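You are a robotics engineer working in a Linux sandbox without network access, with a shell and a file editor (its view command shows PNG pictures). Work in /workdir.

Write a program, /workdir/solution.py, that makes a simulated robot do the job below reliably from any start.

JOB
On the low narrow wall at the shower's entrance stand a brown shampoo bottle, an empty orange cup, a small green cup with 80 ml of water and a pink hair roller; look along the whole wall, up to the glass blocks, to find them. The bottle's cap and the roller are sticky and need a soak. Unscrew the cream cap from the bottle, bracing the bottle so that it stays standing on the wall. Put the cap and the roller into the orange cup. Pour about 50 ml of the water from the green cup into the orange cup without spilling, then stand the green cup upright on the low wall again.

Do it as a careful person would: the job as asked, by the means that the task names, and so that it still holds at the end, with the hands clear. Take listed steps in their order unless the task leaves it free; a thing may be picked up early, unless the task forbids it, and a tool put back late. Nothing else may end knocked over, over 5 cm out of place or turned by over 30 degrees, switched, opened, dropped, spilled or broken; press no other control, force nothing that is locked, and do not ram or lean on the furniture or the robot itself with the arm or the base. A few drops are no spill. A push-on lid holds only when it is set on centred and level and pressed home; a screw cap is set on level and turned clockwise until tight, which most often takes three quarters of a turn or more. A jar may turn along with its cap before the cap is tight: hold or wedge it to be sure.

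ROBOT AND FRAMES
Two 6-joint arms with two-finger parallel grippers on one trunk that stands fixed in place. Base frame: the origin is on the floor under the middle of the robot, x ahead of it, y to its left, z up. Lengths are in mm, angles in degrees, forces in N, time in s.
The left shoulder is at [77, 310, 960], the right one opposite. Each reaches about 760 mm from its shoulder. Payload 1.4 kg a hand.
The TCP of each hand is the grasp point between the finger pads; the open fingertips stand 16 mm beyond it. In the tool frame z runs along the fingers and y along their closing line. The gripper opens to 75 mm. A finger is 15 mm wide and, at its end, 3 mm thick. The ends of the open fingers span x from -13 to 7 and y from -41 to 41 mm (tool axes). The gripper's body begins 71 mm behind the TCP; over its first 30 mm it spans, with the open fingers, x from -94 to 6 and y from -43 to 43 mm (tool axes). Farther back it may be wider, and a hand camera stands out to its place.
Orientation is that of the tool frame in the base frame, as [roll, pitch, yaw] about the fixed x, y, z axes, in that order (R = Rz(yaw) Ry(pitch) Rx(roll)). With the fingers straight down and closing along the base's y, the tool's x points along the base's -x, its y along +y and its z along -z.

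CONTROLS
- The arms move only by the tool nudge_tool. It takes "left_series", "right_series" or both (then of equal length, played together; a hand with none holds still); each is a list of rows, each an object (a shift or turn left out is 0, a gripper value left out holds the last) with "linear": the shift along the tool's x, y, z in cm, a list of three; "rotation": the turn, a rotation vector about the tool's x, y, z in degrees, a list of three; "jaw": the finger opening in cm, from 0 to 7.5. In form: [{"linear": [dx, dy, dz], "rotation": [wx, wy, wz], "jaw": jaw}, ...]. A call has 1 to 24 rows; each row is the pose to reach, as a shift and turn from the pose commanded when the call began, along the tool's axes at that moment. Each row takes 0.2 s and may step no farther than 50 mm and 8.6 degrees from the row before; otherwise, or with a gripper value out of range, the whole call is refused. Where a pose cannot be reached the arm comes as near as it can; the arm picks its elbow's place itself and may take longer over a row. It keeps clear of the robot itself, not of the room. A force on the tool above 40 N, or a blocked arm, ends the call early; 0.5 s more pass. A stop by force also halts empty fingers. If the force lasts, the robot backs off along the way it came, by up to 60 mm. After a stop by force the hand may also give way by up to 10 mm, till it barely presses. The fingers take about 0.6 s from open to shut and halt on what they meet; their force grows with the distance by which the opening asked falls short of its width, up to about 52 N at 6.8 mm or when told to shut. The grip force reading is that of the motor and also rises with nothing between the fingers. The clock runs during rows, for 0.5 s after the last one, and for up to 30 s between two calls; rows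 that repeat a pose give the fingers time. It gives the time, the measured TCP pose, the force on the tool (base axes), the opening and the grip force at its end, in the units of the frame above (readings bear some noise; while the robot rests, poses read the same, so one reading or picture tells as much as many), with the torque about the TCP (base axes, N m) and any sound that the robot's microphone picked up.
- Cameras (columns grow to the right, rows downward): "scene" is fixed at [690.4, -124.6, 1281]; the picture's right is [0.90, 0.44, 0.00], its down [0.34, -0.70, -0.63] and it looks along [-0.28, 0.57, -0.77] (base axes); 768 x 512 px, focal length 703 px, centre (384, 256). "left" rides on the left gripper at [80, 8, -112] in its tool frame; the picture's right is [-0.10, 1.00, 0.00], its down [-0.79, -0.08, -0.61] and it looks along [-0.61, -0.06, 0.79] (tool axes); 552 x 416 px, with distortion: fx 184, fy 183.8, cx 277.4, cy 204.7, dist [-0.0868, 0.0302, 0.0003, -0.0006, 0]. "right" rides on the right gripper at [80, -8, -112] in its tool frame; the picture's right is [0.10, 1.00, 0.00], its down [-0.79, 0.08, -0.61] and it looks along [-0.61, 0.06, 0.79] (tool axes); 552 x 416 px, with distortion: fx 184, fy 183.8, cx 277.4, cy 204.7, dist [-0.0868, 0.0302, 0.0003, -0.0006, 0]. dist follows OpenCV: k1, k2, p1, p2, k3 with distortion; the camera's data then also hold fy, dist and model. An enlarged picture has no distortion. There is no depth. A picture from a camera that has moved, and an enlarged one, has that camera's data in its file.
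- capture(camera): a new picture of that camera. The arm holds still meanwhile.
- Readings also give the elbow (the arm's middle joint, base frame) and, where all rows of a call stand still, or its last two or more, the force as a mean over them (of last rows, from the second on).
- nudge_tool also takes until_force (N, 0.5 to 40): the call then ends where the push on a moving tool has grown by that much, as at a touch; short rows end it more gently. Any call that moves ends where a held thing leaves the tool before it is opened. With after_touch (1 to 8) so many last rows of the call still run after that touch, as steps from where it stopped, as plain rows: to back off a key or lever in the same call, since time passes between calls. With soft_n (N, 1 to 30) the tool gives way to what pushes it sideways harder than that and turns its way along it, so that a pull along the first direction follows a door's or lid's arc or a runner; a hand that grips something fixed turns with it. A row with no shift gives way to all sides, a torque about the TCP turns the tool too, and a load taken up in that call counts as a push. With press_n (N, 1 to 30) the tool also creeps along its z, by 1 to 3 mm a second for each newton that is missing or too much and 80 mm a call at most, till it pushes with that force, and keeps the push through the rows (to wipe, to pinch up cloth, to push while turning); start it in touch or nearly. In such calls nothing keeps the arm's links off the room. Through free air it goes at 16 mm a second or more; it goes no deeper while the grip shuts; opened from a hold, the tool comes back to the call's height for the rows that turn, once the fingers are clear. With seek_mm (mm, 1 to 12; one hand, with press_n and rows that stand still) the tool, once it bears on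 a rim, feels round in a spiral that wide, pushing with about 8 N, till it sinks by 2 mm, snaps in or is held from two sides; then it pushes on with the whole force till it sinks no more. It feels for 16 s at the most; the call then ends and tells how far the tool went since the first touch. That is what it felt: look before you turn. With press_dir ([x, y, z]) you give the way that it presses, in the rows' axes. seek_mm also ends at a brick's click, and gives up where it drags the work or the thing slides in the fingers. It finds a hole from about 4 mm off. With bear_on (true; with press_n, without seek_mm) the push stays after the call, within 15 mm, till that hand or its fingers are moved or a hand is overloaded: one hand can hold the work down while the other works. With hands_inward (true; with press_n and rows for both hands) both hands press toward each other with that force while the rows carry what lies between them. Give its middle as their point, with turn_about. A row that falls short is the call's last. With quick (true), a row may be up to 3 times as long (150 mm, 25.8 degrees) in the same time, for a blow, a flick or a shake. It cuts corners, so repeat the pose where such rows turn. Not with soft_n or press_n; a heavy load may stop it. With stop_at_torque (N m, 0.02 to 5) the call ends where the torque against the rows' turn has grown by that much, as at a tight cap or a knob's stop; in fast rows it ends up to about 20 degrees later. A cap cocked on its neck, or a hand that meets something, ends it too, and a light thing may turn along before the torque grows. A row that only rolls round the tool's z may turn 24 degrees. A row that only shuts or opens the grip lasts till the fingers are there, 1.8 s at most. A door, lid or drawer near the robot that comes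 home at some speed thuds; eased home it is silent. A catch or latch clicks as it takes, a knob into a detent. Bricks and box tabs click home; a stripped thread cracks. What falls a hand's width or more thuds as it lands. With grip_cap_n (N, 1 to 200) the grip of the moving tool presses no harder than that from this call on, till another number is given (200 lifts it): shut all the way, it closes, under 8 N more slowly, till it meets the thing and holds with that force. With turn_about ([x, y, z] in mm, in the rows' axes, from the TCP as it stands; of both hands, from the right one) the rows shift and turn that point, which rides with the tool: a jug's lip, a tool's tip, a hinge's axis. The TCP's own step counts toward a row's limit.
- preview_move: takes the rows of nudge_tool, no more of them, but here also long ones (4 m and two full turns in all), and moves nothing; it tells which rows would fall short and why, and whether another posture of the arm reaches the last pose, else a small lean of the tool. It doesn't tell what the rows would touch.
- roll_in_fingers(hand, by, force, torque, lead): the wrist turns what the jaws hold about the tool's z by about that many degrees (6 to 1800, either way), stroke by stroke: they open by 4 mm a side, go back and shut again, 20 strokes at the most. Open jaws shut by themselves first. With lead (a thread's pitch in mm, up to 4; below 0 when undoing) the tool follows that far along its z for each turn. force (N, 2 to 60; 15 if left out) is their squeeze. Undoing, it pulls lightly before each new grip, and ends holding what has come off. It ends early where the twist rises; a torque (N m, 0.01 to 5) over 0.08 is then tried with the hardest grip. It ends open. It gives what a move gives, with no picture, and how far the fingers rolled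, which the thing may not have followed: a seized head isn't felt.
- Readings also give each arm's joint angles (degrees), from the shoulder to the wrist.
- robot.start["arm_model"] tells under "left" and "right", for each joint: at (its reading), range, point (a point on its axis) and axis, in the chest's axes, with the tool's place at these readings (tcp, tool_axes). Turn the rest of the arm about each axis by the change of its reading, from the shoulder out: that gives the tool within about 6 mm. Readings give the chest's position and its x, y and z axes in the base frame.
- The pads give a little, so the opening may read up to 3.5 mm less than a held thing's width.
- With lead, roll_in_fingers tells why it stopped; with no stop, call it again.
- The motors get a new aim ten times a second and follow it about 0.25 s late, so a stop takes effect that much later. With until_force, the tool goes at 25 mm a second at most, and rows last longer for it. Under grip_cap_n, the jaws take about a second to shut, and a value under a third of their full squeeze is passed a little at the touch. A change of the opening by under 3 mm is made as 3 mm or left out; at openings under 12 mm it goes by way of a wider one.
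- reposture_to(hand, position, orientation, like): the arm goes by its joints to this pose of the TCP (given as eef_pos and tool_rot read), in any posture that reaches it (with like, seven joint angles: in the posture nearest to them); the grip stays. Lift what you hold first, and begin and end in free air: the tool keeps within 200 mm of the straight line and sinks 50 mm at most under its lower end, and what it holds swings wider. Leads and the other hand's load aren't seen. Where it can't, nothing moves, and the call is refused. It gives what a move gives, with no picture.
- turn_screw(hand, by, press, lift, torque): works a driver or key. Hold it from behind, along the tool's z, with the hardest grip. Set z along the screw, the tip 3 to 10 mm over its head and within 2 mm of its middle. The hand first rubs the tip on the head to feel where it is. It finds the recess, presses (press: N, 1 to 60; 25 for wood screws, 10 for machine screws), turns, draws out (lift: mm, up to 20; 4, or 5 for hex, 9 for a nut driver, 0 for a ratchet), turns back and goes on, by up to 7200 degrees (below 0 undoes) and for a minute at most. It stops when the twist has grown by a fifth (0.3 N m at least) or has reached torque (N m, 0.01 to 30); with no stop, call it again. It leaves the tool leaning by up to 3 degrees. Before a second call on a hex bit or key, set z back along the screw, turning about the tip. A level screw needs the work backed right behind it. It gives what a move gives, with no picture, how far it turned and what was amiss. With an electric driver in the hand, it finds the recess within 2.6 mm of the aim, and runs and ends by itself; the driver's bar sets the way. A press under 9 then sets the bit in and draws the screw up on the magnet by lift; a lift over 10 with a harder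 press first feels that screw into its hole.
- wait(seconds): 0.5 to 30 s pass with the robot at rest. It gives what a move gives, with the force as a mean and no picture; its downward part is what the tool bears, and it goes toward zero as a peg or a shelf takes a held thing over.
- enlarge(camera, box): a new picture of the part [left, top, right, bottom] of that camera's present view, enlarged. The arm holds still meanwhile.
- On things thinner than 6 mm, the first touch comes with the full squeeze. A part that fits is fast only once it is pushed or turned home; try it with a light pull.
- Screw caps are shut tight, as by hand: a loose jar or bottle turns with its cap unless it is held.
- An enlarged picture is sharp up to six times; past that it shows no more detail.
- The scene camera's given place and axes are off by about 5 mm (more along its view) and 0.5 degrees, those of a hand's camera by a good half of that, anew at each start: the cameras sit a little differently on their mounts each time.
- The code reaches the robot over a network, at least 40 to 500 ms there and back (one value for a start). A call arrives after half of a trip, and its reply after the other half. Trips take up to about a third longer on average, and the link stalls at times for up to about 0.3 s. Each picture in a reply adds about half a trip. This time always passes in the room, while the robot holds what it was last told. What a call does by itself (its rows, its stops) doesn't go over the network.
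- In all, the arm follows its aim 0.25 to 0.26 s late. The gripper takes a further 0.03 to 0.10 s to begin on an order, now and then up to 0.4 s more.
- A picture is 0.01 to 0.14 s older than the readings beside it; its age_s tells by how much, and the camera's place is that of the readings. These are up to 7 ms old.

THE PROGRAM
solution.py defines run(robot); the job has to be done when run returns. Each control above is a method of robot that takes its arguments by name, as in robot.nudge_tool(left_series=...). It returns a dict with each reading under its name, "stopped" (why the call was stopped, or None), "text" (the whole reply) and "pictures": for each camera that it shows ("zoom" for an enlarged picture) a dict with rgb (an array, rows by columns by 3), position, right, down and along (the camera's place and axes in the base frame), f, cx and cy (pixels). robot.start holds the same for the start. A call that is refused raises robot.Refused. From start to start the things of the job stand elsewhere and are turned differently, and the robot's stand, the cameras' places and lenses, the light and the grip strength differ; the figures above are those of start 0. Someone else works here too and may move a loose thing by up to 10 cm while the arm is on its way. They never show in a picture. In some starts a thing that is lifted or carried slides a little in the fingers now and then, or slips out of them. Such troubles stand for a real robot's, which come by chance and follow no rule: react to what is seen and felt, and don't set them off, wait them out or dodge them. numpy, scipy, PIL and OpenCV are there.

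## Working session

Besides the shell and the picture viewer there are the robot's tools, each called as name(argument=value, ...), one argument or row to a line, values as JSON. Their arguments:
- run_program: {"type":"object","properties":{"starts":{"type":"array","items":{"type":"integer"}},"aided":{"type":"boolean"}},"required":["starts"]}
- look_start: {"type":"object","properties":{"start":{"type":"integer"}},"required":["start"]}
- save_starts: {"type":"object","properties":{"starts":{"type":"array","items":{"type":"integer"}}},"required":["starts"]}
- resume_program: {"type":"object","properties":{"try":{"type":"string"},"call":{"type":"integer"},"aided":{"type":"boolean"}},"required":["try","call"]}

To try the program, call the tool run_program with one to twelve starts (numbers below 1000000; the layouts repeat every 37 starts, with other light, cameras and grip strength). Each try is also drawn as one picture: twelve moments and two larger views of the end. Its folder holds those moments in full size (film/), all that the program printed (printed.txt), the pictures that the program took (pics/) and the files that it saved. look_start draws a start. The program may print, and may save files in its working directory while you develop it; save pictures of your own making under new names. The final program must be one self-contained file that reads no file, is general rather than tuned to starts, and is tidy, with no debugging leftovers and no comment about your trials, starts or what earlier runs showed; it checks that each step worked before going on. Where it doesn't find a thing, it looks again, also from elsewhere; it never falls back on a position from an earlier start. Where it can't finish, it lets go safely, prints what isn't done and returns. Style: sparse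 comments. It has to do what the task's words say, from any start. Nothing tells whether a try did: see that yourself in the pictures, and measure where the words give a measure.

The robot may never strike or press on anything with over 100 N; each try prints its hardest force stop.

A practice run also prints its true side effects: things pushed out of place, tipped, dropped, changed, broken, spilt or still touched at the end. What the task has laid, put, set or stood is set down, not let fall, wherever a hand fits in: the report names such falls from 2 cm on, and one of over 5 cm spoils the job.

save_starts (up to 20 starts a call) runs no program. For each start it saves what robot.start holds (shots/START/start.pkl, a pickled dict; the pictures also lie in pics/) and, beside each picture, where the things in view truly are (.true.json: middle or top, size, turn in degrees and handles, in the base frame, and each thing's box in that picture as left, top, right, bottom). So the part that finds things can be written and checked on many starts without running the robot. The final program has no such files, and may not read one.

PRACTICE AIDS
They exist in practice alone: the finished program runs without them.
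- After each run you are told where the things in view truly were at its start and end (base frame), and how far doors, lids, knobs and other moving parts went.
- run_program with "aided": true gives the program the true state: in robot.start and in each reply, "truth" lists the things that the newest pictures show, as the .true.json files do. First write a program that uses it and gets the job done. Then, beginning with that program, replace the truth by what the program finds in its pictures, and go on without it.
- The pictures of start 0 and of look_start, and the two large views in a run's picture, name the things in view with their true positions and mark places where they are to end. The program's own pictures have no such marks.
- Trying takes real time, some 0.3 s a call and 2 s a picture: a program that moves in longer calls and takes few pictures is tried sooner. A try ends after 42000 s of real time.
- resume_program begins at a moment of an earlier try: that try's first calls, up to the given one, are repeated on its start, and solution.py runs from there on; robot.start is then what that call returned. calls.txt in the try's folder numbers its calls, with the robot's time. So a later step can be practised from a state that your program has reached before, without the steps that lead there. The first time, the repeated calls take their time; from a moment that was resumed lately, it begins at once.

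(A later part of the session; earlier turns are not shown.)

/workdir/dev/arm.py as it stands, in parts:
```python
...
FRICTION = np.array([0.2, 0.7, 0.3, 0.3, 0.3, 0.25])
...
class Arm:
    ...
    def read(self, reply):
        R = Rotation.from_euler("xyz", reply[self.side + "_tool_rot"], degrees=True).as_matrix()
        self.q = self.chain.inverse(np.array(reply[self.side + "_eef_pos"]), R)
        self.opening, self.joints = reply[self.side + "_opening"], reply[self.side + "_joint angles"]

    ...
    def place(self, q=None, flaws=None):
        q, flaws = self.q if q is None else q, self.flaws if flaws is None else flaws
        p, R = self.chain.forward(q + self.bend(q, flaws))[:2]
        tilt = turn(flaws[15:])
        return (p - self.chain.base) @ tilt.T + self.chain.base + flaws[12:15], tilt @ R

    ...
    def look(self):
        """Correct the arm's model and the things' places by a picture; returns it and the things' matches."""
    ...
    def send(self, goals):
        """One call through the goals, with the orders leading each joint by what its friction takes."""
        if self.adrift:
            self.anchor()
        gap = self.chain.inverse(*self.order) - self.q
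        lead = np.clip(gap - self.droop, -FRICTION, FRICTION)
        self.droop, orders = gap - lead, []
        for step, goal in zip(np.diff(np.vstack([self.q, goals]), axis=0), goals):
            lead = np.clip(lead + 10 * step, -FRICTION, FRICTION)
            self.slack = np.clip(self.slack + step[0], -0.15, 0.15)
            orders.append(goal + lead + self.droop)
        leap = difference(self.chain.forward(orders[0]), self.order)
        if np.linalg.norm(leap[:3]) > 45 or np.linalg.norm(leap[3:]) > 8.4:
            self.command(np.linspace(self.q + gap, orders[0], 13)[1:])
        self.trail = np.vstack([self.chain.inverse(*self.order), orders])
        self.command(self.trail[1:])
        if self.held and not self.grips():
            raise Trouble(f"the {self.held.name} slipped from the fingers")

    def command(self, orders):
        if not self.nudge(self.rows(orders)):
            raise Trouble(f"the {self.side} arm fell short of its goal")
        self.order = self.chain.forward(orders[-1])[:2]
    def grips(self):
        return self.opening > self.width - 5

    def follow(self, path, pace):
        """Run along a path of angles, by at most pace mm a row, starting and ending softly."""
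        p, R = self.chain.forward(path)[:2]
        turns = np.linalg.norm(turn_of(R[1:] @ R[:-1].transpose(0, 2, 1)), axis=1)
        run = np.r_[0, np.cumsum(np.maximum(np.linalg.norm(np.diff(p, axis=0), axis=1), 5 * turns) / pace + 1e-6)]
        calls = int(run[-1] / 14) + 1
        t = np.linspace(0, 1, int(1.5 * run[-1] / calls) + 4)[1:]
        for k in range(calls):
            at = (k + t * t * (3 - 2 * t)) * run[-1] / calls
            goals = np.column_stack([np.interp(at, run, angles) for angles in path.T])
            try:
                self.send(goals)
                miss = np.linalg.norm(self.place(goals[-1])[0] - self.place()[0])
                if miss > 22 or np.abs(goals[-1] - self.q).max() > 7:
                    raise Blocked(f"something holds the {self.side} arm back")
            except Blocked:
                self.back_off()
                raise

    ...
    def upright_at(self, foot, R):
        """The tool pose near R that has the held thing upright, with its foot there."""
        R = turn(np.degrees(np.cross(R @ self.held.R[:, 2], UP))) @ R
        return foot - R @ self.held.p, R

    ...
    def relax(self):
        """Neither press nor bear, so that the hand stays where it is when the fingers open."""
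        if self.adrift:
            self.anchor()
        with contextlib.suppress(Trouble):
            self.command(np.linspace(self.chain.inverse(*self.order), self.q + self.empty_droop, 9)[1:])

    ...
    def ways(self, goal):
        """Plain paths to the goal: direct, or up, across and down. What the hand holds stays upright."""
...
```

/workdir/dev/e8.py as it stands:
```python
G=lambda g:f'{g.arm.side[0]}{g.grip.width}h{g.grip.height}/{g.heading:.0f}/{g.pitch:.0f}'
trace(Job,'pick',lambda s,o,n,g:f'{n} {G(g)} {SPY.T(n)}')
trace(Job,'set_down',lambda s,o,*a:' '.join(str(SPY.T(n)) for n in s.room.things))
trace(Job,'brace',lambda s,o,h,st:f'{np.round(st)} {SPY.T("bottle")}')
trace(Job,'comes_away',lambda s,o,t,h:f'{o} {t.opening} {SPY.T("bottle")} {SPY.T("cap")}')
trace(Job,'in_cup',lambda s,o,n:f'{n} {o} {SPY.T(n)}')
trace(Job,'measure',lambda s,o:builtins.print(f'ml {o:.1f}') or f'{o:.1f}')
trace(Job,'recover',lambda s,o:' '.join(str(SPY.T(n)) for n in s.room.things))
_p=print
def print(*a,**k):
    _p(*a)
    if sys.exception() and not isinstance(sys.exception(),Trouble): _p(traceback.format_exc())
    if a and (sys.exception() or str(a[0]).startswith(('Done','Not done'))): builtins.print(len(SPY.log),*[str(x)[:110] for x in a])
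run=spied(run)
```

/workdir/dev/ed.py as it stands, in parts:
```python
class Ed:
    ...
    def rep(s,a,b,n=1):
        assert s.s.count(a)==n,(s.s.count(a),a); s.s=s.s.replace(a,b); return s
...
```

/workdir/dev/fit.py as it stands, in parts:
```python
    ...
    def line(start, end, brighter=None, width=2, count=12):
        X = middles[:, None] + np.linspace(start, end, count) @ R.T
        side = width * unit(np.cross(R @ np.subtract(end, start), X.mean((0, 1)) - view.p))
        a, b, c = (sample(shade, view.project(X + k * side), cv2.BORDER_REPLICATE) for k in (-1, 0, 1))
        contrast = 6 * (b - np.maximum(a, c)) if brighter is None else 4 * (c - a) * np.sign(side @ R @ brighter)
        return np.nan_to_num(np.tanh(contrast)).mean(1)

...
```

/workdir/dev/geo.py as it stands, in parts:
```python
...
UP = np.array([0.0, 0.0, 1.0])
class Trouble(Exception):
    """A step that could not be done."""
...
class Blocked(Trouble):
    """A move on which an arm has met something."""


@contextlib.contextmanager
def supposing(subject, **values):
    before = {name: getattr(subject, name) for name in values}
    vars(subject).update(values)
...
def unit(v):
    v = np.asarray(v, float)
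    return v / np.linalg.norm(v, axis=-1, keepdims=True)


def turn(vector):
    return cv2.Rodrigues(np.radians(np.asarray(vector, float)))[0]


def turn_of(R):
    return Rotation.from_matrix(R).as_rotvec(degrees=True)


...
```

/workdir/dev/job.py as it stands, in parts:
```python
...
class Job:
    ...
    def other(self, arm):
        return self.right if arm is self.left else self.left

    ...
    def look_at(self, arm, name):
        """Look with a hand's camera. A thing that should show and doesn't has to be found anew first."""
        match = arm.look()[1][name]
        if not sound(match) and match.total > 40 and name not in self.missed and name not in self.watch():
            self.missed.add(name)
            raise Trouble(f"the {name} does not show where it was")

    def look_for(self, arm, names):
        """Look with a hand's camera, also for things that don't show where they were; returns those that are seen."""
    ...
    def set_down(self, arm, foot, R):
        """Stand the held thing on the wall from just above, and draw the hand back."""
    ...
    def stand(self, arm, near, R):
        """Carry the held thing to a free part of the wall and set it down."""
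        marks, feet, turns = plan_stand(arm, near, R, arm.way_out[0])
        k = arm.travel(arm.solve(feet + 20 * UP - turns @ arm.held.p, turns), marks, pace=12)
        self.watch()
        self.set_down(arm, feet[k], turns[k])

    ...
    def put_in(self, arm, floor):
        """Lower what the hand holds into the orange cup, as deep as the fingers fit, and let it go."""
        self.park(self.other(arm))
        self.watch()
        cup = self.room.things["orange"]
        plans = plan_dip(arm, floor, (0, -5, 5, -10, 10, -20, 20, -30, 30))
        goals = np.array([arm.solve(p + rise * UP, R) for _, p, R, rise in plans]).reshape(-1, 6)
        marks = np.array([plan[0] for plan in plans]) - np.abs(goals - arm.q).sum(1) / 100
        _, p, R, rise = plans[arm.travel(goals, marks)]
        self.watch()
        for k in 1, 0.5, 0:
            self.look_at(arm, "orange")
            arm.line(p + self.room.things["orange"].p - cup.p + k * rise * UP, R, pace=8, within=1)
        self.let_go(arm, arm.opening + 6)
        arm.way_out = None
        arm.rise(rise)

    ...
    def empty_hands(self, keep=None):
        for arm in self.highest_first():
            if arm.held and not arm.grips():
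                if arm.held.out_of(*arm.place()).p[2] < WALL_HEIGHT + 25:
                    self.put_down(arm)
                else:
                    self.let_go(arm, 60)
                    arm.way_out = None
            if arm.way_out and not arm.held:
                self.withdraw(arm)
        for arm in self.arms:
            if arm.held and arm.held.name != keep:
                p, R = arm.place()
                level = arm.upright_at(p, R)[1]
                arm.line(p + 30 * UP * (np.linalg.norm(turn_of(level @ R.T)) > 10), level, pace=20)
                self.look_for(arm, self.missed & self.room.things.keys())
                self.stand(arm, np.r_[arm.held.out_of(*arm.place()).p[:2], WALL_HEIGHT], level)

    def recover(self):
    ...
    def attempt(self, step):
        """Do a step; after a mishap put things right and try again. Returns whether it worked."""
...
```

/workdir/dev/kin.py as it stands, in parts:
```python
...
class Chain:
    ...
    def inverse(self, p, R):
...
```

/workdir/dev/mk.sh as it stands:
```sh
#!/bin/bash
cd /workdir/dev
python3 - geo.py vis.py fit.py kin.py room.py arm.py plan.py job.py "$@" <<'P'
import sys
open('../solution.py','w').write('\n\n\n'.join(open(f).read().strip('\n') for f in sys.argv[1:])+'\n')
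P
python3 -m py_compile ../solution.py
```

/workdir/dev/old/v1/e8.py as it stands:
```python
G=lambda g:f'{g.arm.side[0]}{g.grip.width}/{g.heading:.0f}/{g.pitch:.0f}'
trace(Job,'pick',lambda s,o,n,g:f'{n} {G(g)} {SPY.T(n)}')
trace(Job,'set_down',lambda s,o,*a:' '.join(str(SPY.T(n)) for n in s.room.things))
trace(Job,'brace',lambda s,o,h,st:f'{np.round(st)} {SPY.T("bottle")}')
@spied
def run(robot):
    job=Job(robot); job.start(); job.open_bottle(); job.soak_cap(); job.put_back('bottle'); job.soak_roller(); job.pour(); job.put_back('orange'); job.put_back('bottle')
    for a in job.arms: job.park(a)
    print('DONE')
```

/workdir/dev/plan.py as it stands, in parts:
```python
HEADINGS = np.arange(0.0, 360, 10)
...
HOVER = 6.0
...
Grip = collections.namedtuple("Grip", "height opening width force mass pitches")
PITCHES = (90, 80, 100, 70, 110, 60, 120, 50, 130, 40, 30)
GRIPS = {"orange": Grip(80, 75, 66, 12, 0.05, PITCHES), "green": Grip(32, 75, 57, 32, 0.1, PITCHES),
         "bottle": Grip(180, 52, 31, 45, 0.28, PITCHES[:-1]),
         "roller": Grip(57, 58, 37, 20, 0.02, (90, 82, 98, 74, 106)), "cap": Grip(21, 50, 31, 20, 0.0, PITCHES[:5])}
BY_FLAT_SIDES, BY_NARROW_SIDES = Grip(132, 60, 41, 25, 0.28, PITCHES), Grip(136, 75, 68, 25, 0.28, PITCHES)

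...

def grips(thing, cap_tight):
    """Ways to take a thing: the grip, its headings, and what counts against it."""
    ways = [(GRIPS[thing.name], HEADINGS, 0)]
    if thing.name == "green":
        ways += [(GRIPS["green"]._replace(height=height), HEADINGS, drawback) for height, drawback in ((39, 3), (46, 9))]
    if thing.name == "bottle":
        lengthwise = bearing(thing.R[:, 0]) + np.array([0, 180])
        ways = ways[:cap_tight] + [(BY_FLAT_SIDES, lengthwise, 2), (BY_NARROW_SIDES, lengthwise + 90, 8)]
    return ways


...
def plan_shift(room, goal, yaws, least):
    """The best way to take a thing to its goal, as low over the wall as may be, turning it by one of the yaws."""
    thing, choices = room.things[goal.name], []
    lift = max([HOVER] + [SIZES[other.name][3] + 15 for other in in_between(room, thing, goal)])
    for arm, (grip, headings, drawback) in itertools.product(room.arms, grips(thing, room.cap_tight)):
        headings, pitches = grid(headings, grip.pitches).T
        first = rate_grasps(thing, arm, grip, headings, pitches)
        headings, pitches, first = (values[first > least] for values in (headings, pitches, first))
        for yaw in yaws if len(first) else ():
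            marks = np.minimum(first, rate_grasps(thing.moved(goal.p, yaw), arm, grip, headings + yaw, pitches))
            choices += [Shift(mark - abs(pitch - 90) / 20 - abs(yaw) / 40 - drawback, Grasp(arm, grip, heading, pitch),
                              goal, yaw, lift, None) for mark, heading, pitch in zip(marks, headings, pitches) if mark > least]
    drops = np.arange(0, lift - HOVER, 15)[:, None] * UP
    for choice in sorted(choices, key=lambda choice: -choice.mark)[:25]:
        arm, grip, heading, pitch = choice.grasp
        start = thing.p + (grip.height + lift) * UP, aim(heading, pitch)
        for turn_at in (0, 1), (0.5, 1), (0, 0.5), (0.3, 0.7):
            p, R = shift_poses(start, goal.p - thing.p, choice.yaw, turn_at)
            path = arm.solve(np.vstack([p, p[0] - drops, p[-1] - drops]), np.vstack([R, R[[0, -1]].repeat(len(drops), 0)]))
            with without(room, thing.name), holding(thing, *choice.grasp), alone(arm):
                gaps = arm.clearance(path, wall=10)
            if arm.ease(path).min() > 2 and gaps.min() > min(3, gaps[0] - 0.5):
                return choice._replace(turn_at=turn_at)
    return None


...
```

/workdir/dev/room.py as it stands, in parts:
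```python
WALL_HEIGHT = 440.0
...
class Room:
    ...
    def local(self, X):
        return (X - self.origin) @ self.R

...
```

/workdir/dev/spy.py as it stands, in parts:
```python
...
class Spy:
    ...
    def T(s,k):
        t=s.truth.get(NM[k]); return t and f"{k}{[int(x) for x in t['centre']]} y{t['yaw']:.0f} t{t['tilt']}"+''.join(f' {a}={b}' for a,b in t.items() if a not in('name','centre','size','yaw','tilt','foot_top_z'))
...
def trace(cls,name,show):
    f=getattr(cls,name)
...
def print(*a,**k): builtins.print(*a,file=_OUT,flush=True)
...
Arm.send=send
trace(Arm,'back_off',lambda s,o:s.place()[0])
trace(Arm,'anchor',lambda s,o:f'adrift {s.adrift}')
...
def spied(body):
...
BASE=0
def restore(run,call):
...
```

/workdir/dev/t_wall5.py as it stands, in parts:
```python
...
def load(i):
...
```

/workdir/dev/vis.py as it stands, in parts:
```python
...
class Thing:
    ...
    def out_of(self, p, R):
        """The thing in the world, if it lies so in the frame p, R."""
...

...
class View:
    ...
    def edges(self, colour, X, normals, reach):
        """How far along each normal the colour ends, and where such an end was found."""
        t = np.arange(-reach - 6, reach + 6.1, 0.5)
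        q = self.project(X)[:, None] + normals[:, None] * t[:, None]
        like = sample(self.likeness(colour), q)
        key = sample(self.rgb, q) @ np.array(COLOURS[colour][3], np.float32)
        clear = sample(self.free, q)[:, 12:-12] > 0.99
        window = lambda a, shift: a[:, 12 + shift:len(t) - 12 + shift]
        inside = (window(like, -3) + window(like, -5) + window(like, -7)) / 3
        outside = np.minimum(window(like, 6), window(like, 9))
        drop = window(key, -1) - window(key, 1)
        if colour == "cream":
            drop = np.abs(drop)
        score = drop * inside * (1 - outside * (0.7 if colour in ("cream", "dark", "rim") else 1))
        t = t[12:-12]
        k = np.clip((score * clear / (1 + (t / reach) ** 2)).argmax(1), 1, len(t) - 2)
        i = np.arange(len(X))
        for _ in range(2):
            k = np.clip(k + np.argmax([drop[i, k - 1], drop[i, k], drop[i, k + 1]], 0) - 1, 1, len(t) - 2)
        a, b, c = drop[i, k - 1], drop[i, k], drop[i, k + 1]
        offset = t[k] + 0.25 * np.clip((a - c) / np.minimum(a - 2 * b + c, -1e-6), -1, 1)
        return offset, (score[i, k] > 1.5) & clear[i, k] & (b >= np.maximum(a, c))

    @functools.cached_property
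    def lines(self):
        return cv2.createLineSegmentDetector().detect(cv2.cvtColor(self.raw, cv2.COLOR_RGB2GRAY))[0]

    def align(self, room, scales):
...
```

```bash
cd /workdir/dev; mkdir -p old/v6; cp geo.py vis.py fit.py kin.py room.py arm.py plan.py job.py old/v6/; cat > /tmp/e.py <<'E'
from ed import Ed
with Ed('geo.py') as e:
    e.rep('''    """A move on which an arm has met something."""
''','''    """A move on which an arm has met something."""


class Landed(Trouble):
    """A move on which the held thing has come down on something."""
''')
with Ed('arm.py') as e:
    e.rep('''            raise Trouble(f"the {self.held.name} slipped from the fingers")
''','''            raise Trouble(f"the {self.held.name} slipped from the fingers")
        if self.held and self.pressing() > 1:
            self.relax()
            raise Landed(f"the {self.held.name} has come down on something")
''')
    e.rep('''    def follow(self, path, pace):''','''    def pressing(self):
        """How hard (N) the hand bears down, told by how much farther the joints trail than their friction explains."""
        give, gap = self.give(1) / FRICTION, (self.chain.inverse(*self.order) - self.q) / FRICTION
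        return (unit(give) @ gap - 3) / np.linalg.norm(give)

    def over_wall(self):
        """Whether the held thing is upright and at most a little over the wall's top."""
        thing = self.held.out_of(*self.place())
        _, across, height = self.room.local(thing.p)
        return thing.R[2, 2] > 0.97 and abs(across) < 30 and height < 30

    def follow(self, path, pace):''')
with Ed('job.py') as e:
    e.rep('''        for _ in range(2):
            arm.look()
            arm.line(*arm.upright_at(foot + HOVER * UP, R), pace=8, within=1.5)
        arm.line(*arm.upright_at(foot + 2 * UP, R), pace=3, within=1.5)
        arm.line(*arm.upright_at(foot - 2 * UP, R), pace=3)
''','''        try:
            for _ in range(2):
                arm.look()
                arm.line(*arm.upright_at(foot + HOVER * UP, R), pace=8, within=1.5)
            arm.line(*arm.upright_at(foot + 2 * UP, R), pace=3, within=1.5)
            arm.line(*arm.upright_at(foot - 2 * UP, R), pace=3)
        except Landed:
            if not arm.over_wall():
                raise
''')
    e.rep('''        for k in 1, 0.5, 0:
            self.look_at(arm, "orange")
            arm.line(p + self.room.things["orange"].p - cup.p + k * rise * UP, R, pace=8, within=1)
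''','''        for k in 1, 0.5, 0:
            self.look_at(arm, "orange")
            with contextlib.nullcontext() if k else contextlib.suppress(Landed):
                arm.line(p + self.room.things["orange"].p - cup.p + k * rise * UP, R, pace=8, within=1)
''')
    e.rep('''                if arm.held.out_of(*arm.place()).p[2] < WALL_HEIGHT + 25:
''','''                if arm.over_wall():
''')
    e.rep('''                level = arm.upright_at(p, R)[1]
                arm.line(p + 30 * UP * (np.linalg.norm(turn_of(level @ R.T)) > 10), level, pace=20)
                self.look_for(arm, self.missed & self.room.things.keys())
                self.stand(arm, np.r_[arm.held.out_of(*arm.place()).p[:2], WALL_HEIGHT], level)
''','''                foot, level = np.r_[arm.held.out_of(p, R).p[:2], WALL_HEIGHT], arm.upright_at(p, R)[1]
                if arm.over_wall():
                    self.set_down(arm, foot, level)
                else:
                    arm.line(p + 30 * UP * (np.linalg.norm(turn_of(level @ R.T)) > 10), level, pace=20)
                    self.look_for(arm, self.missed & self.room.things.keys())
                    self.stand(arm, foot, level)
''')
with Ed('plan.py') as e:
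    e.rep('''def grips(thing, cap_tight):
    """Ways to take a thing: the grip, its headings, and what counts against it."""''','''def grips(thing, cap_tight, high=False):
    """Ways to take a thing: the grip, its headings, and what counts against it. A high carry wants a deep grasp."""''')
    e.rep('''        ways = ways[:cap_tight] + [(BY_FLAT_SIDES, lengthwise, 2), (BY_NARROW_SIDES, lengthwise + 90, 8)]
''','''        ways = [(GRIPS["bottle"], HEADINGS, 20 * high)] * cap_tight
        for grip, headings, drawback in (BY_FLAT_SIDES, lengthwise, 1), (BY_NARROW_SIDES, lengthwise + 90, 7):
            deep = grip._replace(height=114, pitches=(120, 130, 40, 30))
            ways += [(grip, headings, drawback + 1 + 5 * high), (deep, headings, drawback)]
''')
    e.rep('''SIZES[other.name][3] + 15 for other in in_between''','''SIZES[other.name][3] + 28 for other in in_between''')
    e.rep('''itertools.product(room.arms, grips(thing, room.cap_tight)):''','''itertools.product(room.arms, grips(thing, room.cap_tight, lift > HOVER)):''')
    e.rep('''Grip(132, 60, 41, 25, 0.28, PITCHES), Grip(136, 75, 68, 25, 0.28, PITCHES)''','''Grip(132, 60, 41, 32, 0.28, PITCHES), Grip(136, 75, 68, 32, 0.28, PITCHES)''')
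E
PYTHONPATH=. python3 /tmp/e.py;  (timeout 560 python3 t_all.py $(seq 0 18) > /tmp/b1.txt 2>&1 &  timeout 560 python3 t_all.py $(seq 19 36) > /tmp/b2.txt 2>&1; wait); cat /tmp/b1.txt /tmp/b2.txt | sed -E 's/ [rog]-?[0-9]+>[^;]*;//g; s/ ROL.* ([0-9]+s)/ \1/'
```

```text
0 b210>-128 l31h180/40/40 LIFT m-13; BRACE r 80 15 122  b-128>184 l68h136/-10/50 LIFT m-7; 12s
1 b86>64 l31h180/10/90 m20; BRACE r 68 25 130  10s
2 b195>28 l31h180/300/130 m16; BRACE r 68 25 130  b28>195 l41h132/248/130 m10; 7s
3 b191>16 l31h180/270/130 m18; BRACE r 68 22 126  b16>176 l41h132/68/50 m10; 10s
4 b121>52 l31h180/290/90 m18; BRACE r 70 20 120  b52>121 l41h132/70/90 m16; 31s
5 b176>64 l31h180/250/120 m18; BRACE r 70 20 120  b64>176 l41h132/-110/120 m16; 23s
6 b171>28 l31h180/320/110 m18; BRACE r 71 20 120  b28>171 l41h132/-109/120 m15; 26s
7 b161>64 l31h180/320/100 m18; BRACE r 70 22 126  b64>161 l41h132/70/60 m7; 23s
8 b157>28 l31h180/320/90 m18; BRACE r 71 22 126  b28>157 l41h132/251/90 m16; 17s
9 b207>28 l31h180/270/130 m18; BRACE r 71 20 120  b28>207 l41h132/-109/130 m8; 17s
10 b162>64 l31h180/260/110 m19; BRACE r 73 22 126  b64>162 l41h132/253/110 m17; 9s
11 b195>64 l31h180/280/130 m17; BRACE r 73 22 126  b64>195 l41h132/253/130 m14; 14s
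12 b154>64 l31h180/320/90 m18; BRACE r 73 22 126  b64>154 l68h114/343/120 m6; 10s
13 b109>28 l31h180/260/90 m20; BRACE r 76 28 134  b28>109 l41h132/-104/90 m18; 20s
14 b168>-56 l41h132/-87/120 LIFT m11; BRACE r 74 20 120  b-56>168 l41h132/-106/120 LIFT m11; 19s
15 b121>52 l31h180/290/90 m19; BRACE r 72 22 126  b52>121 l41h132/252/90 m17; 15s
16 b188>112 l31h180/30/40 m16; BRACE r 11 15 95  b112>188 r41h114/11/30 m14; 15s
17 b177>-128 l41h114/33/40 LIFT m15; BRACE r 65 15 122  b-128>177 l41h114/65/40 LIFT m15; 9s
18 b158>112 l31h180/40/60 m17; BRACE l -16 15 95  b112>158 r41h114/344/40 m15; 9s
19 b166>64 l31h180/320/100 m18; BRACE r 73 22 126  b64>166 l68h114/-17/120 m6; 10s
20 b205>172 r41h114/53/40 m15; BRACE r 11 15 95  b172>205 r41h114/11/30 m12; 15s
21 b152>64 l31h180/320/90 m19; BRACE r 70 20 120  b64>152 l41h132/-110/110 m16; 17s
22 b180>28 l31h180/260/120 m18; BRACE r 71 25 130  b28>180 l41h132/-109/130 m11; 18s
23 b76>16 l31h180/40/90 m19; BRACE r 66 22 126  b16>76 l41h132/66/90 m17; 12s
24 b185>52 l31h180/280/120 m18; BRACE r 72 22 126  b52>185 l41h132/252/120 m14; 16s
25 b165>28 l31h180/310/110 m18; BRACE r 68 25 130  b28>165 l41h132/68/60 m16; 11s
26 BRACE r 21 20 80  7s
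27 b131>64 l31h180/330/90 m18; BRACE r 63 25 130  b64>131 l41h132/243/90 m16; 9s
28 b146>88 l31h180/310/90 m20; BRACE r 84 20 120  b88>146 l41h114/-96/120 m17; 7s
29 b126>88 l31h180/300/90 m20; BRACE r 69 20 110  b88>126 l41h132/-111/100 m17; 11s
30 b152>28 l31h180/340/90 m19; BRACE r 73 25 130  b28>152 l68h114/343/120 m7; 8s
31 b176>64 l31h180/260/120 m18; BRACE r 73 22 126  b64>176 l41h132/253/120 m16; 12s
32 b116>40 l31h180/0/90 m18; BRACE r 72 22 126  b40>116 l41h132/72/90 m16; 17s
33 b210>160 r41h114/46/30 m11; BRACE r 16 10 110  b160>195 r41h114/16/40 m16; 14s
34 b209>112 l31h180/240/130 m4; BRACE r 75 15 122  b112>194 l68h114/345/120 m-0; 8s
35 b189>124 l31h180/260/120 m12; BRACE r 76 15 122  b124>189 l68h114/-14/120 m5; 14s
36 b181>52 l31h180/270/120 m18; BRACE r 74 25 130  b52>181 l68h114/-16/120 m7; 8s
```

```bash
cd /workdir/dev; sed -i 's/Grip(132, 60, 41, 32,/Grip(132, 60, 41, 30,/; s/Grip(136, 75, 68, 32,/Grip(136, 75, 68, 30,/' plan.py; cat e20.py; cat > e21.py <<'E'
def body(robot):
    global BASE
    job=restore('053_start70',236); arm=job.right; BASE=239
    _,log=pickle.load(open('/workdir/runs/053_start70/log.pkl','rb'))
    for n,kw,o in log[236:239]:
        r=kw['right_series'][-1]; P,R=arm.order; arm.order=P+R@np.array(r['linear'])*10,R@turn(r['rotation'])
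    for a in job.arms: a.read(robot.start)
    print('pressing',arm.pressing(),SPY.T('bottle'))
    p,R=arm.place(); foot=np.r_[arm.held.out_of(p,R).p[:2],440]
    job.set_down(arm,foot,R)
    print(job.attempt(job.soak_cap))
run=spied(body)
E
python3 - <<'E'
s=open('spy.py').read()
s=s.replace("trace(Arm,'back_off'","trace(Arm,'relax',lambda s,o:f'by {sys._getframe(2).f_code.co_name}')\ntrace(Arm,'back_off'")
open('spy.py','w').write(s)
E
./mk.sh spy.py e8.py e21.py
```

```text
def body(robot):
    job=restore('050_start52',441); job.room.wall_score=5; job.missed=set()
    for a in job.arms: a.read(robot.start); a.trail=a.q[None]; a.empty_droop=np.zeros(6)
    arm=job.left; room=job.room
    real=room.things['orange']
    # a wrong belief on purpose, to see the arm back off from what it meets
    room.things['orange']=real.moved(room.spot(200,0))
    p,R=arm.place()
    arm.line(p+[30,-30,110],R)
    try:
        arm.line(np.r_[real.p[:2]+[28,28],p[2]+110],R)
        arm.line(np.r_[real.p[:2]+[28,28],p[2]+50],R)
    except Trouble as t: print('T',t)
    print('after',arm.place()[0],arm.droop,SPY.T('orange'),SPY.T('green'))
    job.upset=True
    print(job.attempt(job.pour),job.attempt(job.tidy),job.attempt(job.leave))
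run=spied(body)
```

resume_program(
  try="053_start70",
  call=239,
  aided=true,
)

```text
start 70: the program ran to its end; ended at 618 s after 124 calls; force stops 0; side effects: shampoo ledge was pushed out of place; rinse cup was pushed out of place; picture: runs/054_start70/film.png
truly, at the start (base frame, mm): shampoo bottle middle [546.0, 77.0, 521.0], turned -134.0 degrees; shampoo bottle cap middle [546.0, 77.0, 615.0], turned -134.0 degrees; rinsing cup middle [406.0, -75.0, 488.0], turned 126.0 degrees; heated roller middle [342.0, -173.0, 470.0], turned 93.0 degrees; dosing cup middle [502.0, -14.0, 470.0], turned -130.0 degrees; shower ledge top [410.0, -84.0, 440.0], turned -45.0 degrees
truly, at the end (base frame, mm): shampoo bottle middle [473.0, 2.0, 521.0], turned 165.0 degrees; shampoo bottle cap middle [390.0, -126.0, 456.0], turned 161.0 degrees; rinsing cup middle [388.0, -123.0, 488.0], turned 127.0 degrees; heated roller middle [341.0, -167.0, 470.0], turned 92.0 degrees; dosing cup middle [442.0, -72.0, 470.0], turned 148.0 degrees; shower ledge top [410.0, -84.0, 440.0], turned -45.0 degrees
```

```bash
cd /workdir/runs/054_start70; head -40 trace.txt | cut -c1-220; tail -3 trace.txt | cut -c1-200
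```

```text
pressing 0.0324698473018382 bottle[471, -1, 522] y166 t3
[1 0s] r look held 0.52/64 [118.5   0.8  66.3] [-49.    0.  -29.7] r0.00/0 o0.00/0 g0.91/85 vague 1.5 jump [ 1.2  0.1  2.5 -0.  -0.3 -0.3] things 0.0 0.0 2.5
[5 394s cpu0.0] r relax by send
[6 397s cpu0.0] r relax by withdraw
[7 398s cpu0.0] r jaw (60,) 60.2
[10 401s] r look r0.00/0 o0.94/16 g0.86/83 b0.68/77 vague 1.3 jump [-0.3  0.3 -0.7 -0.1  0.3  0.1] things 0.0 0.0 3.0 2.0
CK 250 after set_down
[11 401s cpu1.5]  set_down roller[341, -167, 470] y92 t0 orange[387, -122, 488] y126 t0 green[442, -72, 470] y148 t0 bottle[472, 2, 521] y166 t0
[12 406s cpu0.0] r jaw (62,) 60.2
[14 408s cpu0.0] r travel q [ 55.  61.  97.  -5. -44.  62.] err [0.11, 0.12, 0.09, 0.2, -0.31, -0.09]
[15 408s cpu0.2]  survey unseen  moved 
[16 408s] r look r0.00/0 o0.86/37 g0.70/68 b0.76/93 vague 1.3 jump [-1.6  0.9  0.9  0.   0.  -0. ] things 0.0 1.4 1.0 3.8
[18 412s cpu0.0] r travel q [ 54.  82.  85. -14. -44.  61.] err [-0.21, -0.45, -0.02, 0.22, 0.33, -0.15]
[19 412s cpu0.2]  survey unseen  moved 
[21 415s cpu0.0] r line [410.   11.5 556.8] miss [-0.4  0.3 -0.4 -0.1  0.1  0.1]
[22 415s] r look r1.00/3 o0.78/71 g0.40/48 b0.68/82 vague 1.3 jump [ 1.3  0.1 -0.6  0.1 -0.1 -0.1] things 0.0 1.3 1.3 0.4
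[26 422s cpu0.0] r line [429.1   6.9 532.5] miss [-0.2 -0.1 -0.2 -0.1  0.1  0.1]
[27 422s] r look r0.00/0 o0.71/32 g0.75/82 b0.57/63 vague 1.2 jump [ 0.4 -0.9 -1.3  0.  -0.   0. ] things 0.0 0.3 0.3 4.0
[29 426s cpu0.0] r line [446.3   2.8 520. ] miss [-0.4 -0.6  0.6 -0.4  0.   0.4]
[30 426s] r look r0.00/0 o0.64/18 g0.18/20 b0.36/35 vague 1.4 jump [ 0.   0.2  0.5 -0.  -0.   0. ] things 0.0 0.0 0.0 0.0
[31 426s cpu0.3]  survey unseen  moved 
[33 430s cpu0.0] r line [446.3   2.8 520. ] miss [ 0.5  0.6 -0.5 -0.2  0.   0.1]
[34 432s cpu0.0] r jaw (0, 30) 39.2
CK 274 after brace
[35 434s cpu2.3]  brace [-14.  20.  80.  20.] bottle[472, 4, 521] y165 t1
[36 436s cpu0.0] l jaw (44,) 44.0
[39 446s cpu0.7] l travel q [-37.  81.  40.  63.  -9. 102.] err [-0.08, 0.98, -1.76, 0.62, 0.22, 0.12]
[40 446s cpu0.2]  survey unseen  moved 
[41 446s] l look r0.00/0 o0.87/13 g0.76/19 b0.78/60 vague 2.2 jump [ 0.4 -2.1  1.6 -0.1  0.1  0.2] things 0.0 0.0 0.0 3.6
[43 448s cpu0.0] l travel q [-36.  79.  44.  61.  -9. 103.] err [-0.04, 1.35, -0.63, 0.44, -0.01, 0.03]
[44 448s cpu0.2]  survey unseen  moved 
[45 450s cpu0.0] l line [470.9   7.2 676.2] miss [-0.4  0.4  0.6 -0.2 -0.3  0.2]
[46 450s] l look r0.00/0 o0.89/16 g0.79/23 b0.72/57 vague 1.8 jump [-0.2 -0.1  0.1  0.   0.1 -0. ] things 0.0 0.0 0.0 0.4
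[51 458s cpu0.1] l line [467.2   3.5 646.6] miss [-1.9  1.2 -0.8  0.1  0.4 -0. ]
[52 458s] l look r0.00/0 o0.79/11 g0.77/20 b0.80/71 vague 1.6 jump [ 0.2 -0.5  0.2 -0.  -0.1 -0.1] things 0.0 0.0 0.0 0.4
[55 462s cpu0.0] l line [464.3   0.9 622. ] miss [ 0.1 -0.5  0.6 -0.1 -0.   0.3]
[56 462s] l look r0.00/0 o0.88/7 g0.80/20 b0.78/62 vague 1.5 jump [ 0.   0.1  0.   0.  -0.  -0. ] things 0.0 0.0 0.0 0.7
[61 469s cpu0.0] l line [464.1   0.2 622. ] miss [ 1.3 -0.2  2.4 -0.1  0.  -0.2]
[62 470s cpu0.0] l jaw (0, 40) 30.0
[67 488s cpu0.0]  comes_away False 30.0 bottle[472, 3, 521] y165 t0 cap[472, 4, 616] y-74 t1
[123 616s] l look r0.93/28 o0.98/91 g0.91/91 b0.95/19 vague 1.2 jump [-0.1 -0.4 -1.   0.1  0.5  0. ] things 0.0 0.3 0.7 0.0
[124 616s cpu0.6]  in_cup cap True cap[390, -126, 456] y161 t0
True
```

```bash
cd /workdir/dev; ./mk.sh spy.py e8.py
```

```text
(no output)
```

run_program(
  starts=[91,88,74,107,86,92,94,102,108,90],
  aided=true,
)

```text
start 91: the program ran to its end; ended at 826 s after 482 calls; force stops 0; side effects: none; picture: runs/055_start91/film.png
truly, at the start (base frame, mm): shampoo bottle middle [628.0, 443.0, 521.0], turned -147.0 degrees; shampoo bottle cap middle [628.0, 443.0, 615.0], turned -147.0 degrees; rinsing cup middle [478.0, 256.0, 488.0], turned -137.0 degrees; heated roller middle [387.0, 164.0, 470.0], turned 106.0 degrees; dosing cup middle [560.0, 327.0, 470.0], turned 125.0 degrees; shower ledge top [516.0, 304.0, 440.0], turned -45.0 degrees; washing machine soap drawer middle [475.0, -326.0, 770.0], slid to 0.0 (shut 0.0, open 200.0)
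truly, at the end (base frame, mm): shampoo bottle middle [626.0, 428.0, 521.0], turned -147.0 degrees; shampoo bottle cap middle [491.0, 255.0, 458.0], turned -117.0 degrees; rinsing cup middle [490.0, 264.0, 488.0], turned -138.0 degrees; heated roller middle [488.0, 272.0, 497.0], turned 125.0 degrees; dosing cup middle [555.0, 334.0, 470.0], turned 125.0 degrees; shower ledge top [516.0, 304.0, 440.0], turned -45.0 degrees; washing machine program dial middle [283.0, -389.0, 776.0], turned to -0.0 degrees (shut 0.0, open 315.0); washing machine soap drawer middle [475.0, -326.0, 770.0], slid to 0.0 (shut 0.0, open 200.0); washing machine power button middle [179.0, -504.0, 760.0], slid to -0.0 (shut 0.0, open 2.0); washing machine start button middle [104.0, -578.0, 760.0], slid to -0.0 (shut 0.0, open 2.0)
truly, parts that move: washing machine soap drawer slides from 0 (shut) to 200 (open) mm: 0 at the start, 0 to 0 on the way, 0 at the end; washing machine program dial turns from 0 (shut) to 315 (open) degrees: -0 at the start, -0 to -0 on the way, -0 at the end; washing machine power button slides from 0 (shut) to 2 (open) mm: -0 at the start, -0 to -0 on the way, -0 at the end; washing machine start button slides from 0 (shut) to 2 (open) mm: -0 at the start, -0 to -0 on the way, -0 at the end
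152 Trouble: the bottle is not where it was
ml 62.6
ml 13.6
482 Done.

start 88: the program ran to its end; ended at 661 s after 372 calls; force stops 0; side effects: spilled 6 ml or g; something was spilt; picture: runs/055_start88/film.png
truly, at the start (base frame, mm): shampoo bottle middle [369.0, 398.0, 521.0], turned -87.0 degrees; shampoo bottle cap middle [369.0, 398.0, 615.0], turned -87.0 degrees; rinsing cup middle [354.0, 100.0, 488.0], turned 102.0 degrees; heated roller middle [352.0, 26.0, 470.0], turned 1.0 degrees; dosing cup middle [345.0, 196.0, 470.0], turned -174.0 degrees; shower ledge top [350.0, 230.0, 440.0], turned 0.0 degrees
truly, at the end (base frame, mm): shampoo bottle middle [358.0, 401.0, 521.0], turned -90.0 degrees; shampoo bottle cap middle [352.0, 90.0, 460.0], turned -98.0 degrees; rinsing cup middle [354.0, 97.0, 488.0], turned 105.0 degrees; heated roller middle [357.0, 101.0, 504.0], turned 7.0 degrees; dosing cup middle [356.0, 193.0, 470.0], turned -169.0 degrees; shower ledge top [350.0, 230.0, 440.0], turned 0.0 degrees; washing machine program dial middle [675.0, -425.0, 776.0], turned to -0.0 degrees (shut 0.0, open 315.0)
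truly, parts that move: washing machine program dial turns from 0 (shut) to 315 (open) degrees: -0 at the start, -0 to -0 on the way, -0 at the end; washing machine soap drawer slides from 0 (shut) to 200 (open) mm: 0 at the start, 0 to 0 on the way, 0 at the end; washing machine power button slides from 0 (shut) to 2 (open) mm: -0 at the start, -0 to -0 on the way, -0 at the end
ml 62.1
ml 12.4
372 Done.

start 74: the program ran to its end; ended at 889 s after 537 calls; force stops 0; side effects: none; picture: runs/055_start74/film.png
truly, at the start (base frame, mm): shampoo bottle middle [654.0, 463.0, 521.0], turned -44.0 degrees; shampoo bottle cap middle [654.0, 463.0, 615.0], turned -44.0 degrees; rinsing cup middle [426.0, 214.0, 488.0], turned -45.0 degrees; heated roller middle [363.0, 179.0, 470.0], turned 24.0 degrees; dosing cup middle [513.0, 286.0, 470.0], turned 142.0 degrees; shower ledge top [516.0, 304.0, 440.0], turned -45.0 degrees; washing machine soap drawer middle [475.0, -326.0, 770.0], slid to 0.0 (shut 0.0, open 200.0); washing machine program dial middle [283.0, -389.0, 776.0], turned to -0.0 degrees (shut 0.0, open 315.0)
truly, at the end (base frame, mm): shampoo bottle middle [639.0, 440.0, 521.0], turned -46.0 degrees; shampoo bottle cap middle [420.0, 183.0, 458.0], turned 69.0 degrees; rinsing cup middle [415.0, 186.0, 488.0], turned -50.0 degrees; heated roller middle [412.0, 192.0, 498.0], turned 27.0 degrees; dosing cup middle [517.0, 296.0, 470.0], turned 142.0 degrees; shower ledge top [516.0, 304.0, 440.0], turned -45.0 degrees; washing machine program dial middle [283.0, -389.0, 776.0], turned to -0.0 degrees (shut 0.0, open 315.0); washing machine power button middle [179.0, -504.0, 760.0], slid to -0.0 (shut 0.0, open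 2.0); washing machine soap drawer middle [475.0, -326.0, 770.0], slid to 0.0 (shut 0.0, open 200.0); washing machine start button middle [104.0, -578.0, 760.0], slid to -0.0 (shut 0.0, open 2.0)
truly, parts that move: washing machine soap drawer slides from 0 (shut) to 200 (open) mm: 0 at the start, 0 to 0 on the way, 0 at the end; washing machine program dial turns from 0 (shut) to 315 (open) degrees: -0 at the start, -0 to -0 on the way, -0 at the end; washing machine power button slides from 0 (shut) to 2 (open) mm: -0 at the start, -0 to -0 on the way, -0 at the end; washing machine start button slides from 0 (shut) to 2 (open) mm: -0 at the start, -0 to -0 on the way, -0 at the end
ml 62.6
ml 13.6
537 Done.

start 107: the program ran to its end; ended at 989 s after 682 calls; force stops 4, the hardest at 40 N; side effects: none; picture: runs/055_start107/film.png
truly, at the start (base frame, mm): shampoo bottle middle [546.0, 77.0, 521.0], turned -134.0 degrees; shampoo bottle cap middle [546.0, 77.0, 615.0], turned -134.0 degrees; rinsing cup middle [406.0, -75.0, 488.0], turned 126.0 degrees; heated roller middle [342.0, -173.0, 470.0], turned 93.0 degrees; dosing cup middle [502.0, -14.0, 470.0], turned -130.0 degrees; shower ledge top [410.0, -84.0, 440.0], turned -45.0 degrees
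truly, at the end (base frame, mm): shampoo bottle middle [533.0, 42.0, 521.0], turned -134.0 degrees; shampoo bottle cap middle [423.0, -76.0, 461.0], turned 95.0 degrees; rinsing cup middle [412.0, -76.0, 488.0], turned 126.0 degrees; heated roller middle [404.0, -77.0, 505.0], turned 94.0 degrees; dosing cup middle [473.0, -26.0, 470.0], turned 85.0 degrees; shower ledge top [410.0, -84.0, 440.0], turned -45.0 degrees; washing machine soap drawer middle [369.0, -715.0, 770.0], slid to 0.0 (shut 0.0, open 200.0)
truly, parts that move: washing machine soap drawer slides from 0 (shut) to 200 (open) mm: 0 at the start, 0 to 0 on the way, 0 at the end
ml 63.6
ml 15.2
571 [571 858s cpu0.0] r back_off [453.7 -35.3 466.6]
571 Blocked: something holds the right arm back
591 Refused: row 1 steps farther than a row can; nothing moved
596 [596 883s cpu0.0] r back_off [497.  -10.4 514.9]
596 Blocked: the right arm was stopped: stopped in row 3 (right hand): the force on the tool passed its limit at 4
600 [600 887s cpu0.0] r back_off [495.3 -11.4 510.9]
600 Blocked: the right arm was stopped: stopped in row 4 (right hand): the force on the tool passed its limit at 4
604   !! 604 nudge_tool stopped in row 3 (right hand): the force on the tool passed its limit at 40 N (the readings are from after the []
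604 Blocked: the right arm was stopped: stopped in row 3 (right hand): the force on the tool passed its limit at 4
681 Done.

start 86: the program ran to its end; ended at 861 s after 588 calls; force stops 0; side effects: none; picture: runs/055_start86/film.png
truly, at the start (base frame, mm): shampoo bottle middle [346.0, 334.0, 521.0], turned 3.0 degrees; shampoo bottle cap middle [346.0, 334.0, 615.0], turned 3.0 degrees; rinsing cup middle [350.0, 133.0, 488.0], turned 0.0 degrees; heated roller middle [365.0, 55.0, 470.0], turned 100.0 degrees; dosing cup middle [362.0, 258.0, 470.0], turned -12.0 degrees; shower ledge top [350.0, 180.0, 440.0], turned 0.0 degrees
truly, at the end (base frame, mm): shampoo bottle middle [352.0, 331.0, 521.0], turned 5.0 degrees; shampoo bottle cap middle [350.0, 125.0, 458.0], turned 30.0 degrees; rinsing cup middle [355.0, 132.0, 488.0], turned 2.0 degrees; heated roller middle [357.0, 139.0, 497.0], turned 118.0 degrees; dosing cup middle [366.0, 205.0, 470.0], turned 28.0 degrees; shower ledge top [350.0, 180.0, 440.0], turned 0.0 degrees; washing machine program dial middle [675.0, -475.0, 776.0], turned to -0.0 degrees (shut 0.0, open 315.0)
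truly, parts that move: washing machine soap drawer slides from 0 (shut) to 200 (open) mm: 0 at the start, 0 to 0 on the way, 0 at the end; washing machine program dial turns from 0 (shut) to 315 (open) degrees: -0 at the start, -0 to -0 on the way, -0 at the end
ml 62.6
ml 12.4
588 Done.

start 92: the program ran to its end; ended at 659 s after 433 calls; force stops 0; side effects: none; picture: runs/055_start92/film.png
truly, at the start (base frame, mm): shampoo bottle middle [479.0, -1.0, 521.0], turned -127.0 degrees; shampoo bottle cap middle [479.0, -1.0, 615.0], turned -127.0 degrees; rinsing cup middle [321.0, -165.0, 488.0], turned -126.0 degrees; heated roller middle [252.0, -221.0, 470.0], turned 129.0 degrees; dosing cup middle [412.0, -98.0, 470.0], turned 137.0 degrees; shower ledge top [374.0, -120.0, 440.0], turned -45.0 degrees
truly, at the end (base frame, mm): shampoo bottle middle [482.0, -10.0, 521.0], turned -128.0 degrees; shampoo bottle cap middle [324.0, -157.0, 456.0], turned -102.0 degrees; rinsing cup middle [321.0, -165.0, 488.0], turned -125.0 degrees; heated roller middle [325.0, -163.0, 497.0], turned 168.0 degrees; dosing cup middle [408.0, -99.0, 470.0], turned 137.0 degrees; shower ledge top [374.0, -120.0, 440.0], turned -45.0 degrees; washing machine soap drawer middle [333.0, -750.0, 770.0], slid to 0.0 (shut 0.0, open 200.0); washing machine program dial middle [141.0, -813.0, 776.0], turned to -0.0 degrees (shut 0.0, open 315.0)
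truly, parts that move: washing machine soap drawer slides from 0 (shut) to 200 (open) mm: 0 at the start, 0 to 0 on the way, 0 at the end; washing machine program dial turns from 0 (shut) to 315 (open) degrees: -0 at the start, -0 to -0 on the way, -0 at the end
ml 62.6
ml 12.4
433 Done.

start 94: the program ran to its end; ended at 716 s after 493 calls; force stops 0; side effects: none; picture: runs/055_start94/film.png
truly, at the start (base frame, mm): shampoo bottle middle [535.0, 9.0, 521.0], turned 53.0 degrees; shampoo bottle cap middle [535.0, 9.0, 615.0], turned 52.0 degrees; rinsing cup middle [351.0, -140.0, 488.0], turned 130.0 degrees; heated roller middle [243.0, -235.0, 470.0], turned -151.0 degrees; dosing cup middle [448.0, -59.0, 470.0], turned -173.0 degrees; shower ledge top [374.0, -120.0, 440.0], turned -45.0 degrees
truly, at the end (base frame, mm): shampoo bottle middle [513.0, 11.0, 521.0], turned 55.0 degrees; shampoo bottle cap middle [357.0, -142.0, 457.0], turned 29.0 degrees; rinsing cup middle [357.0, -151.0, 488.0], turned 136.0 degrees; heated roller middle [357.0, -159.0, 497.0], turned -131.0 degrees; dosing cup middle [407.0, -94.0, 470.0], turned -79.0 degrees; shower ledge top [374.0, -120.0, 440.0], turned -45.0 degrees
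360 Trouble: moved: green
ml 63.1
ml 14.8
493 Done.

start 102: the program ran to its end; ended at 629 s after 412 calls; force stops 0; side effects: none; picture: runs/055_start102/film.png
truly, at the start (base frame, mm): shampoo bottle middle [334.0, 326.0, 521.0], turned -81.0 degrees; shampoo bottle cap middle [334.0, 326.0, 615.0], turned -81.0 degrees; rinsing cup middle [345.0, 21.0, 488.0], turned -19.0 degrees; heated roller middle [350.0, -56.0, 470.0], turned 0.0 degrees; dosing cup middle [359.0, 163.0, 470.0], turned 53.0 degrees; shower ledge top [350.0, 180.0, 440.0], turned 0.0 degrees
truly, at the end (base frame, mm): shampoo bottle middle [344.0, 327.0, 521.0], turned -82.0 degrees; shampoo bottle cap middle [341.0, 14.0, 458.0], turned 148.0 degrees; rinsing cup middle [343.0, 22.0, 488.0], turned -19.0 degrees; heated roller middle [349.0, 28.0, 497.0], turned -3.0 degrees; dosing cup middle [357.0, 158.0, 470.0], turned 53.0 degrees; shower ledge top [350.0, 180.0, 440.0], turned 0.0 degrees; washing machine program dial middle [675.0, -475.0, 776.0], turned to -0.0 degrees (shut 0.0, open 315.0)
truly, parts that move: washing machine soap drawer slides from 0 (shut) to 200 (open) mm: 0 at the start, 0 to 0 on the way, 0 at the end; washing machine program dial turns from 0 (shut) to 315 (open) degrees: -0 at the start, -0 to -0 on the way, -0 at the end
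ml 62.6
ml 11.6
412 Done.

start 108: the program ran to its end; ended at 285 s after 58 calls; force stops 0; side effects: none; picture: runs/055_start108/film.png
truly, at the start (base frame, mm): shampoo bottle middle [359.0, 289.0, 521.0], turned 21.0 degrees; shampoo bottle cap middle [359.0, 289.0, 615.0], turned 20.0 degrees; rinsing cup middle [359.0, -3.0, 488.0], turned -177.0 degrees; heated roller middle [355.0, -76.0, 470.0], turned 42.0 degrees; dosing cup middle [339.0, 106.0, 470.0], turned -172.0 degrees; shower ledge top [350.0, 80.0, 440.0], turned 0.0 degrees
truly, at the end (base frame, mm): shampoo bottle middle [359.0, 289.0, 521.0], turned 21.0 degrees; shampoo bottle cap middle [359.0, 289.0, 615.0], turned 20.0 degrees; rinsing cup middle [359.0, -3.0, 488.0], turned -177.0 degrees; heated roller middle [355.0, -76.0, 470.0], turned 42.0 degrees; dosing cup middle [339.0, 106.0, 470.0], turned -172.0 degrees; shower ledge top [350.0, 80.0, 440.0], turned 0.0 degrees
truly, parts that move: washing machine soap drawer slides from 0 (shut) to 200 (open) mm: 0 at the start, 0 to 0 on the way, 0 at the end; washing machine program dial turns from 0 (shut) to 315 (open) degrees: -0 at the start, -0 to -0 on the way, -0 at the end
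37 Trouble: there is no place where both hands get at the bottle
42 Trouble: there is no place where both hands get at the bottle
45 Trouble: there is no place where both hands get at the bottle
48 Trouble: there is no place where both hands get at the bottle
51 Trouble: there is no place where both hands get at the bottle
54 Trouble: there is no place where both hands get at the bottle
58 Not done: unscrew the cap and put it into the orange cup; put the roller into the orange cup; pour the water a

start 90: the program ran to its end; ended at 809 s after 483 calls; force stops 0; side effects: none; picture: runs/055_start90/film.png
truly, at the start (base frame, mm): shampoo bottle middle [544.0, 48.0, 521.0], turned -102.0 degrees; shampoo bottle cap middle [544.0, 48.0, 615.0], turned -102.0 degrees; rinsing cup middle [361.0, -131.0, 488.0], turned 38.0 degrees; heated roller middle [318.0, -198.0, 470.0], turned -44.0 degrees; dosing cup middle [482.0, -31.0, 470.0], turned 39.0 degrees; shower ledge top [410.0, -84.0, 440.0], turned -45.0 degrees
truly, at the end (base frame, mm): shampoo bottle middle [521.0, 35.0, 521.0], turned -102.0 degrees; shampoo bottle cap middle [357.0, -137.0, 459.0], turned -143.0 degrees; rinsing cup middle [361.0, -130.0, 488.0], turned 39.0 degrees; heated roller middle [361.0, -125.0, 498.0], turned -41.0 degrees; dosing cup middle [443.0, -53.0, 470.0], turned 26.0 degrees; shower ledge top [410.0, -84.0, 440.0], turned -45.0 degrees
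ml 60.2
392 Trouble: the green does not show where it was
ml 60.2
ml 8.1
483 Done.
```

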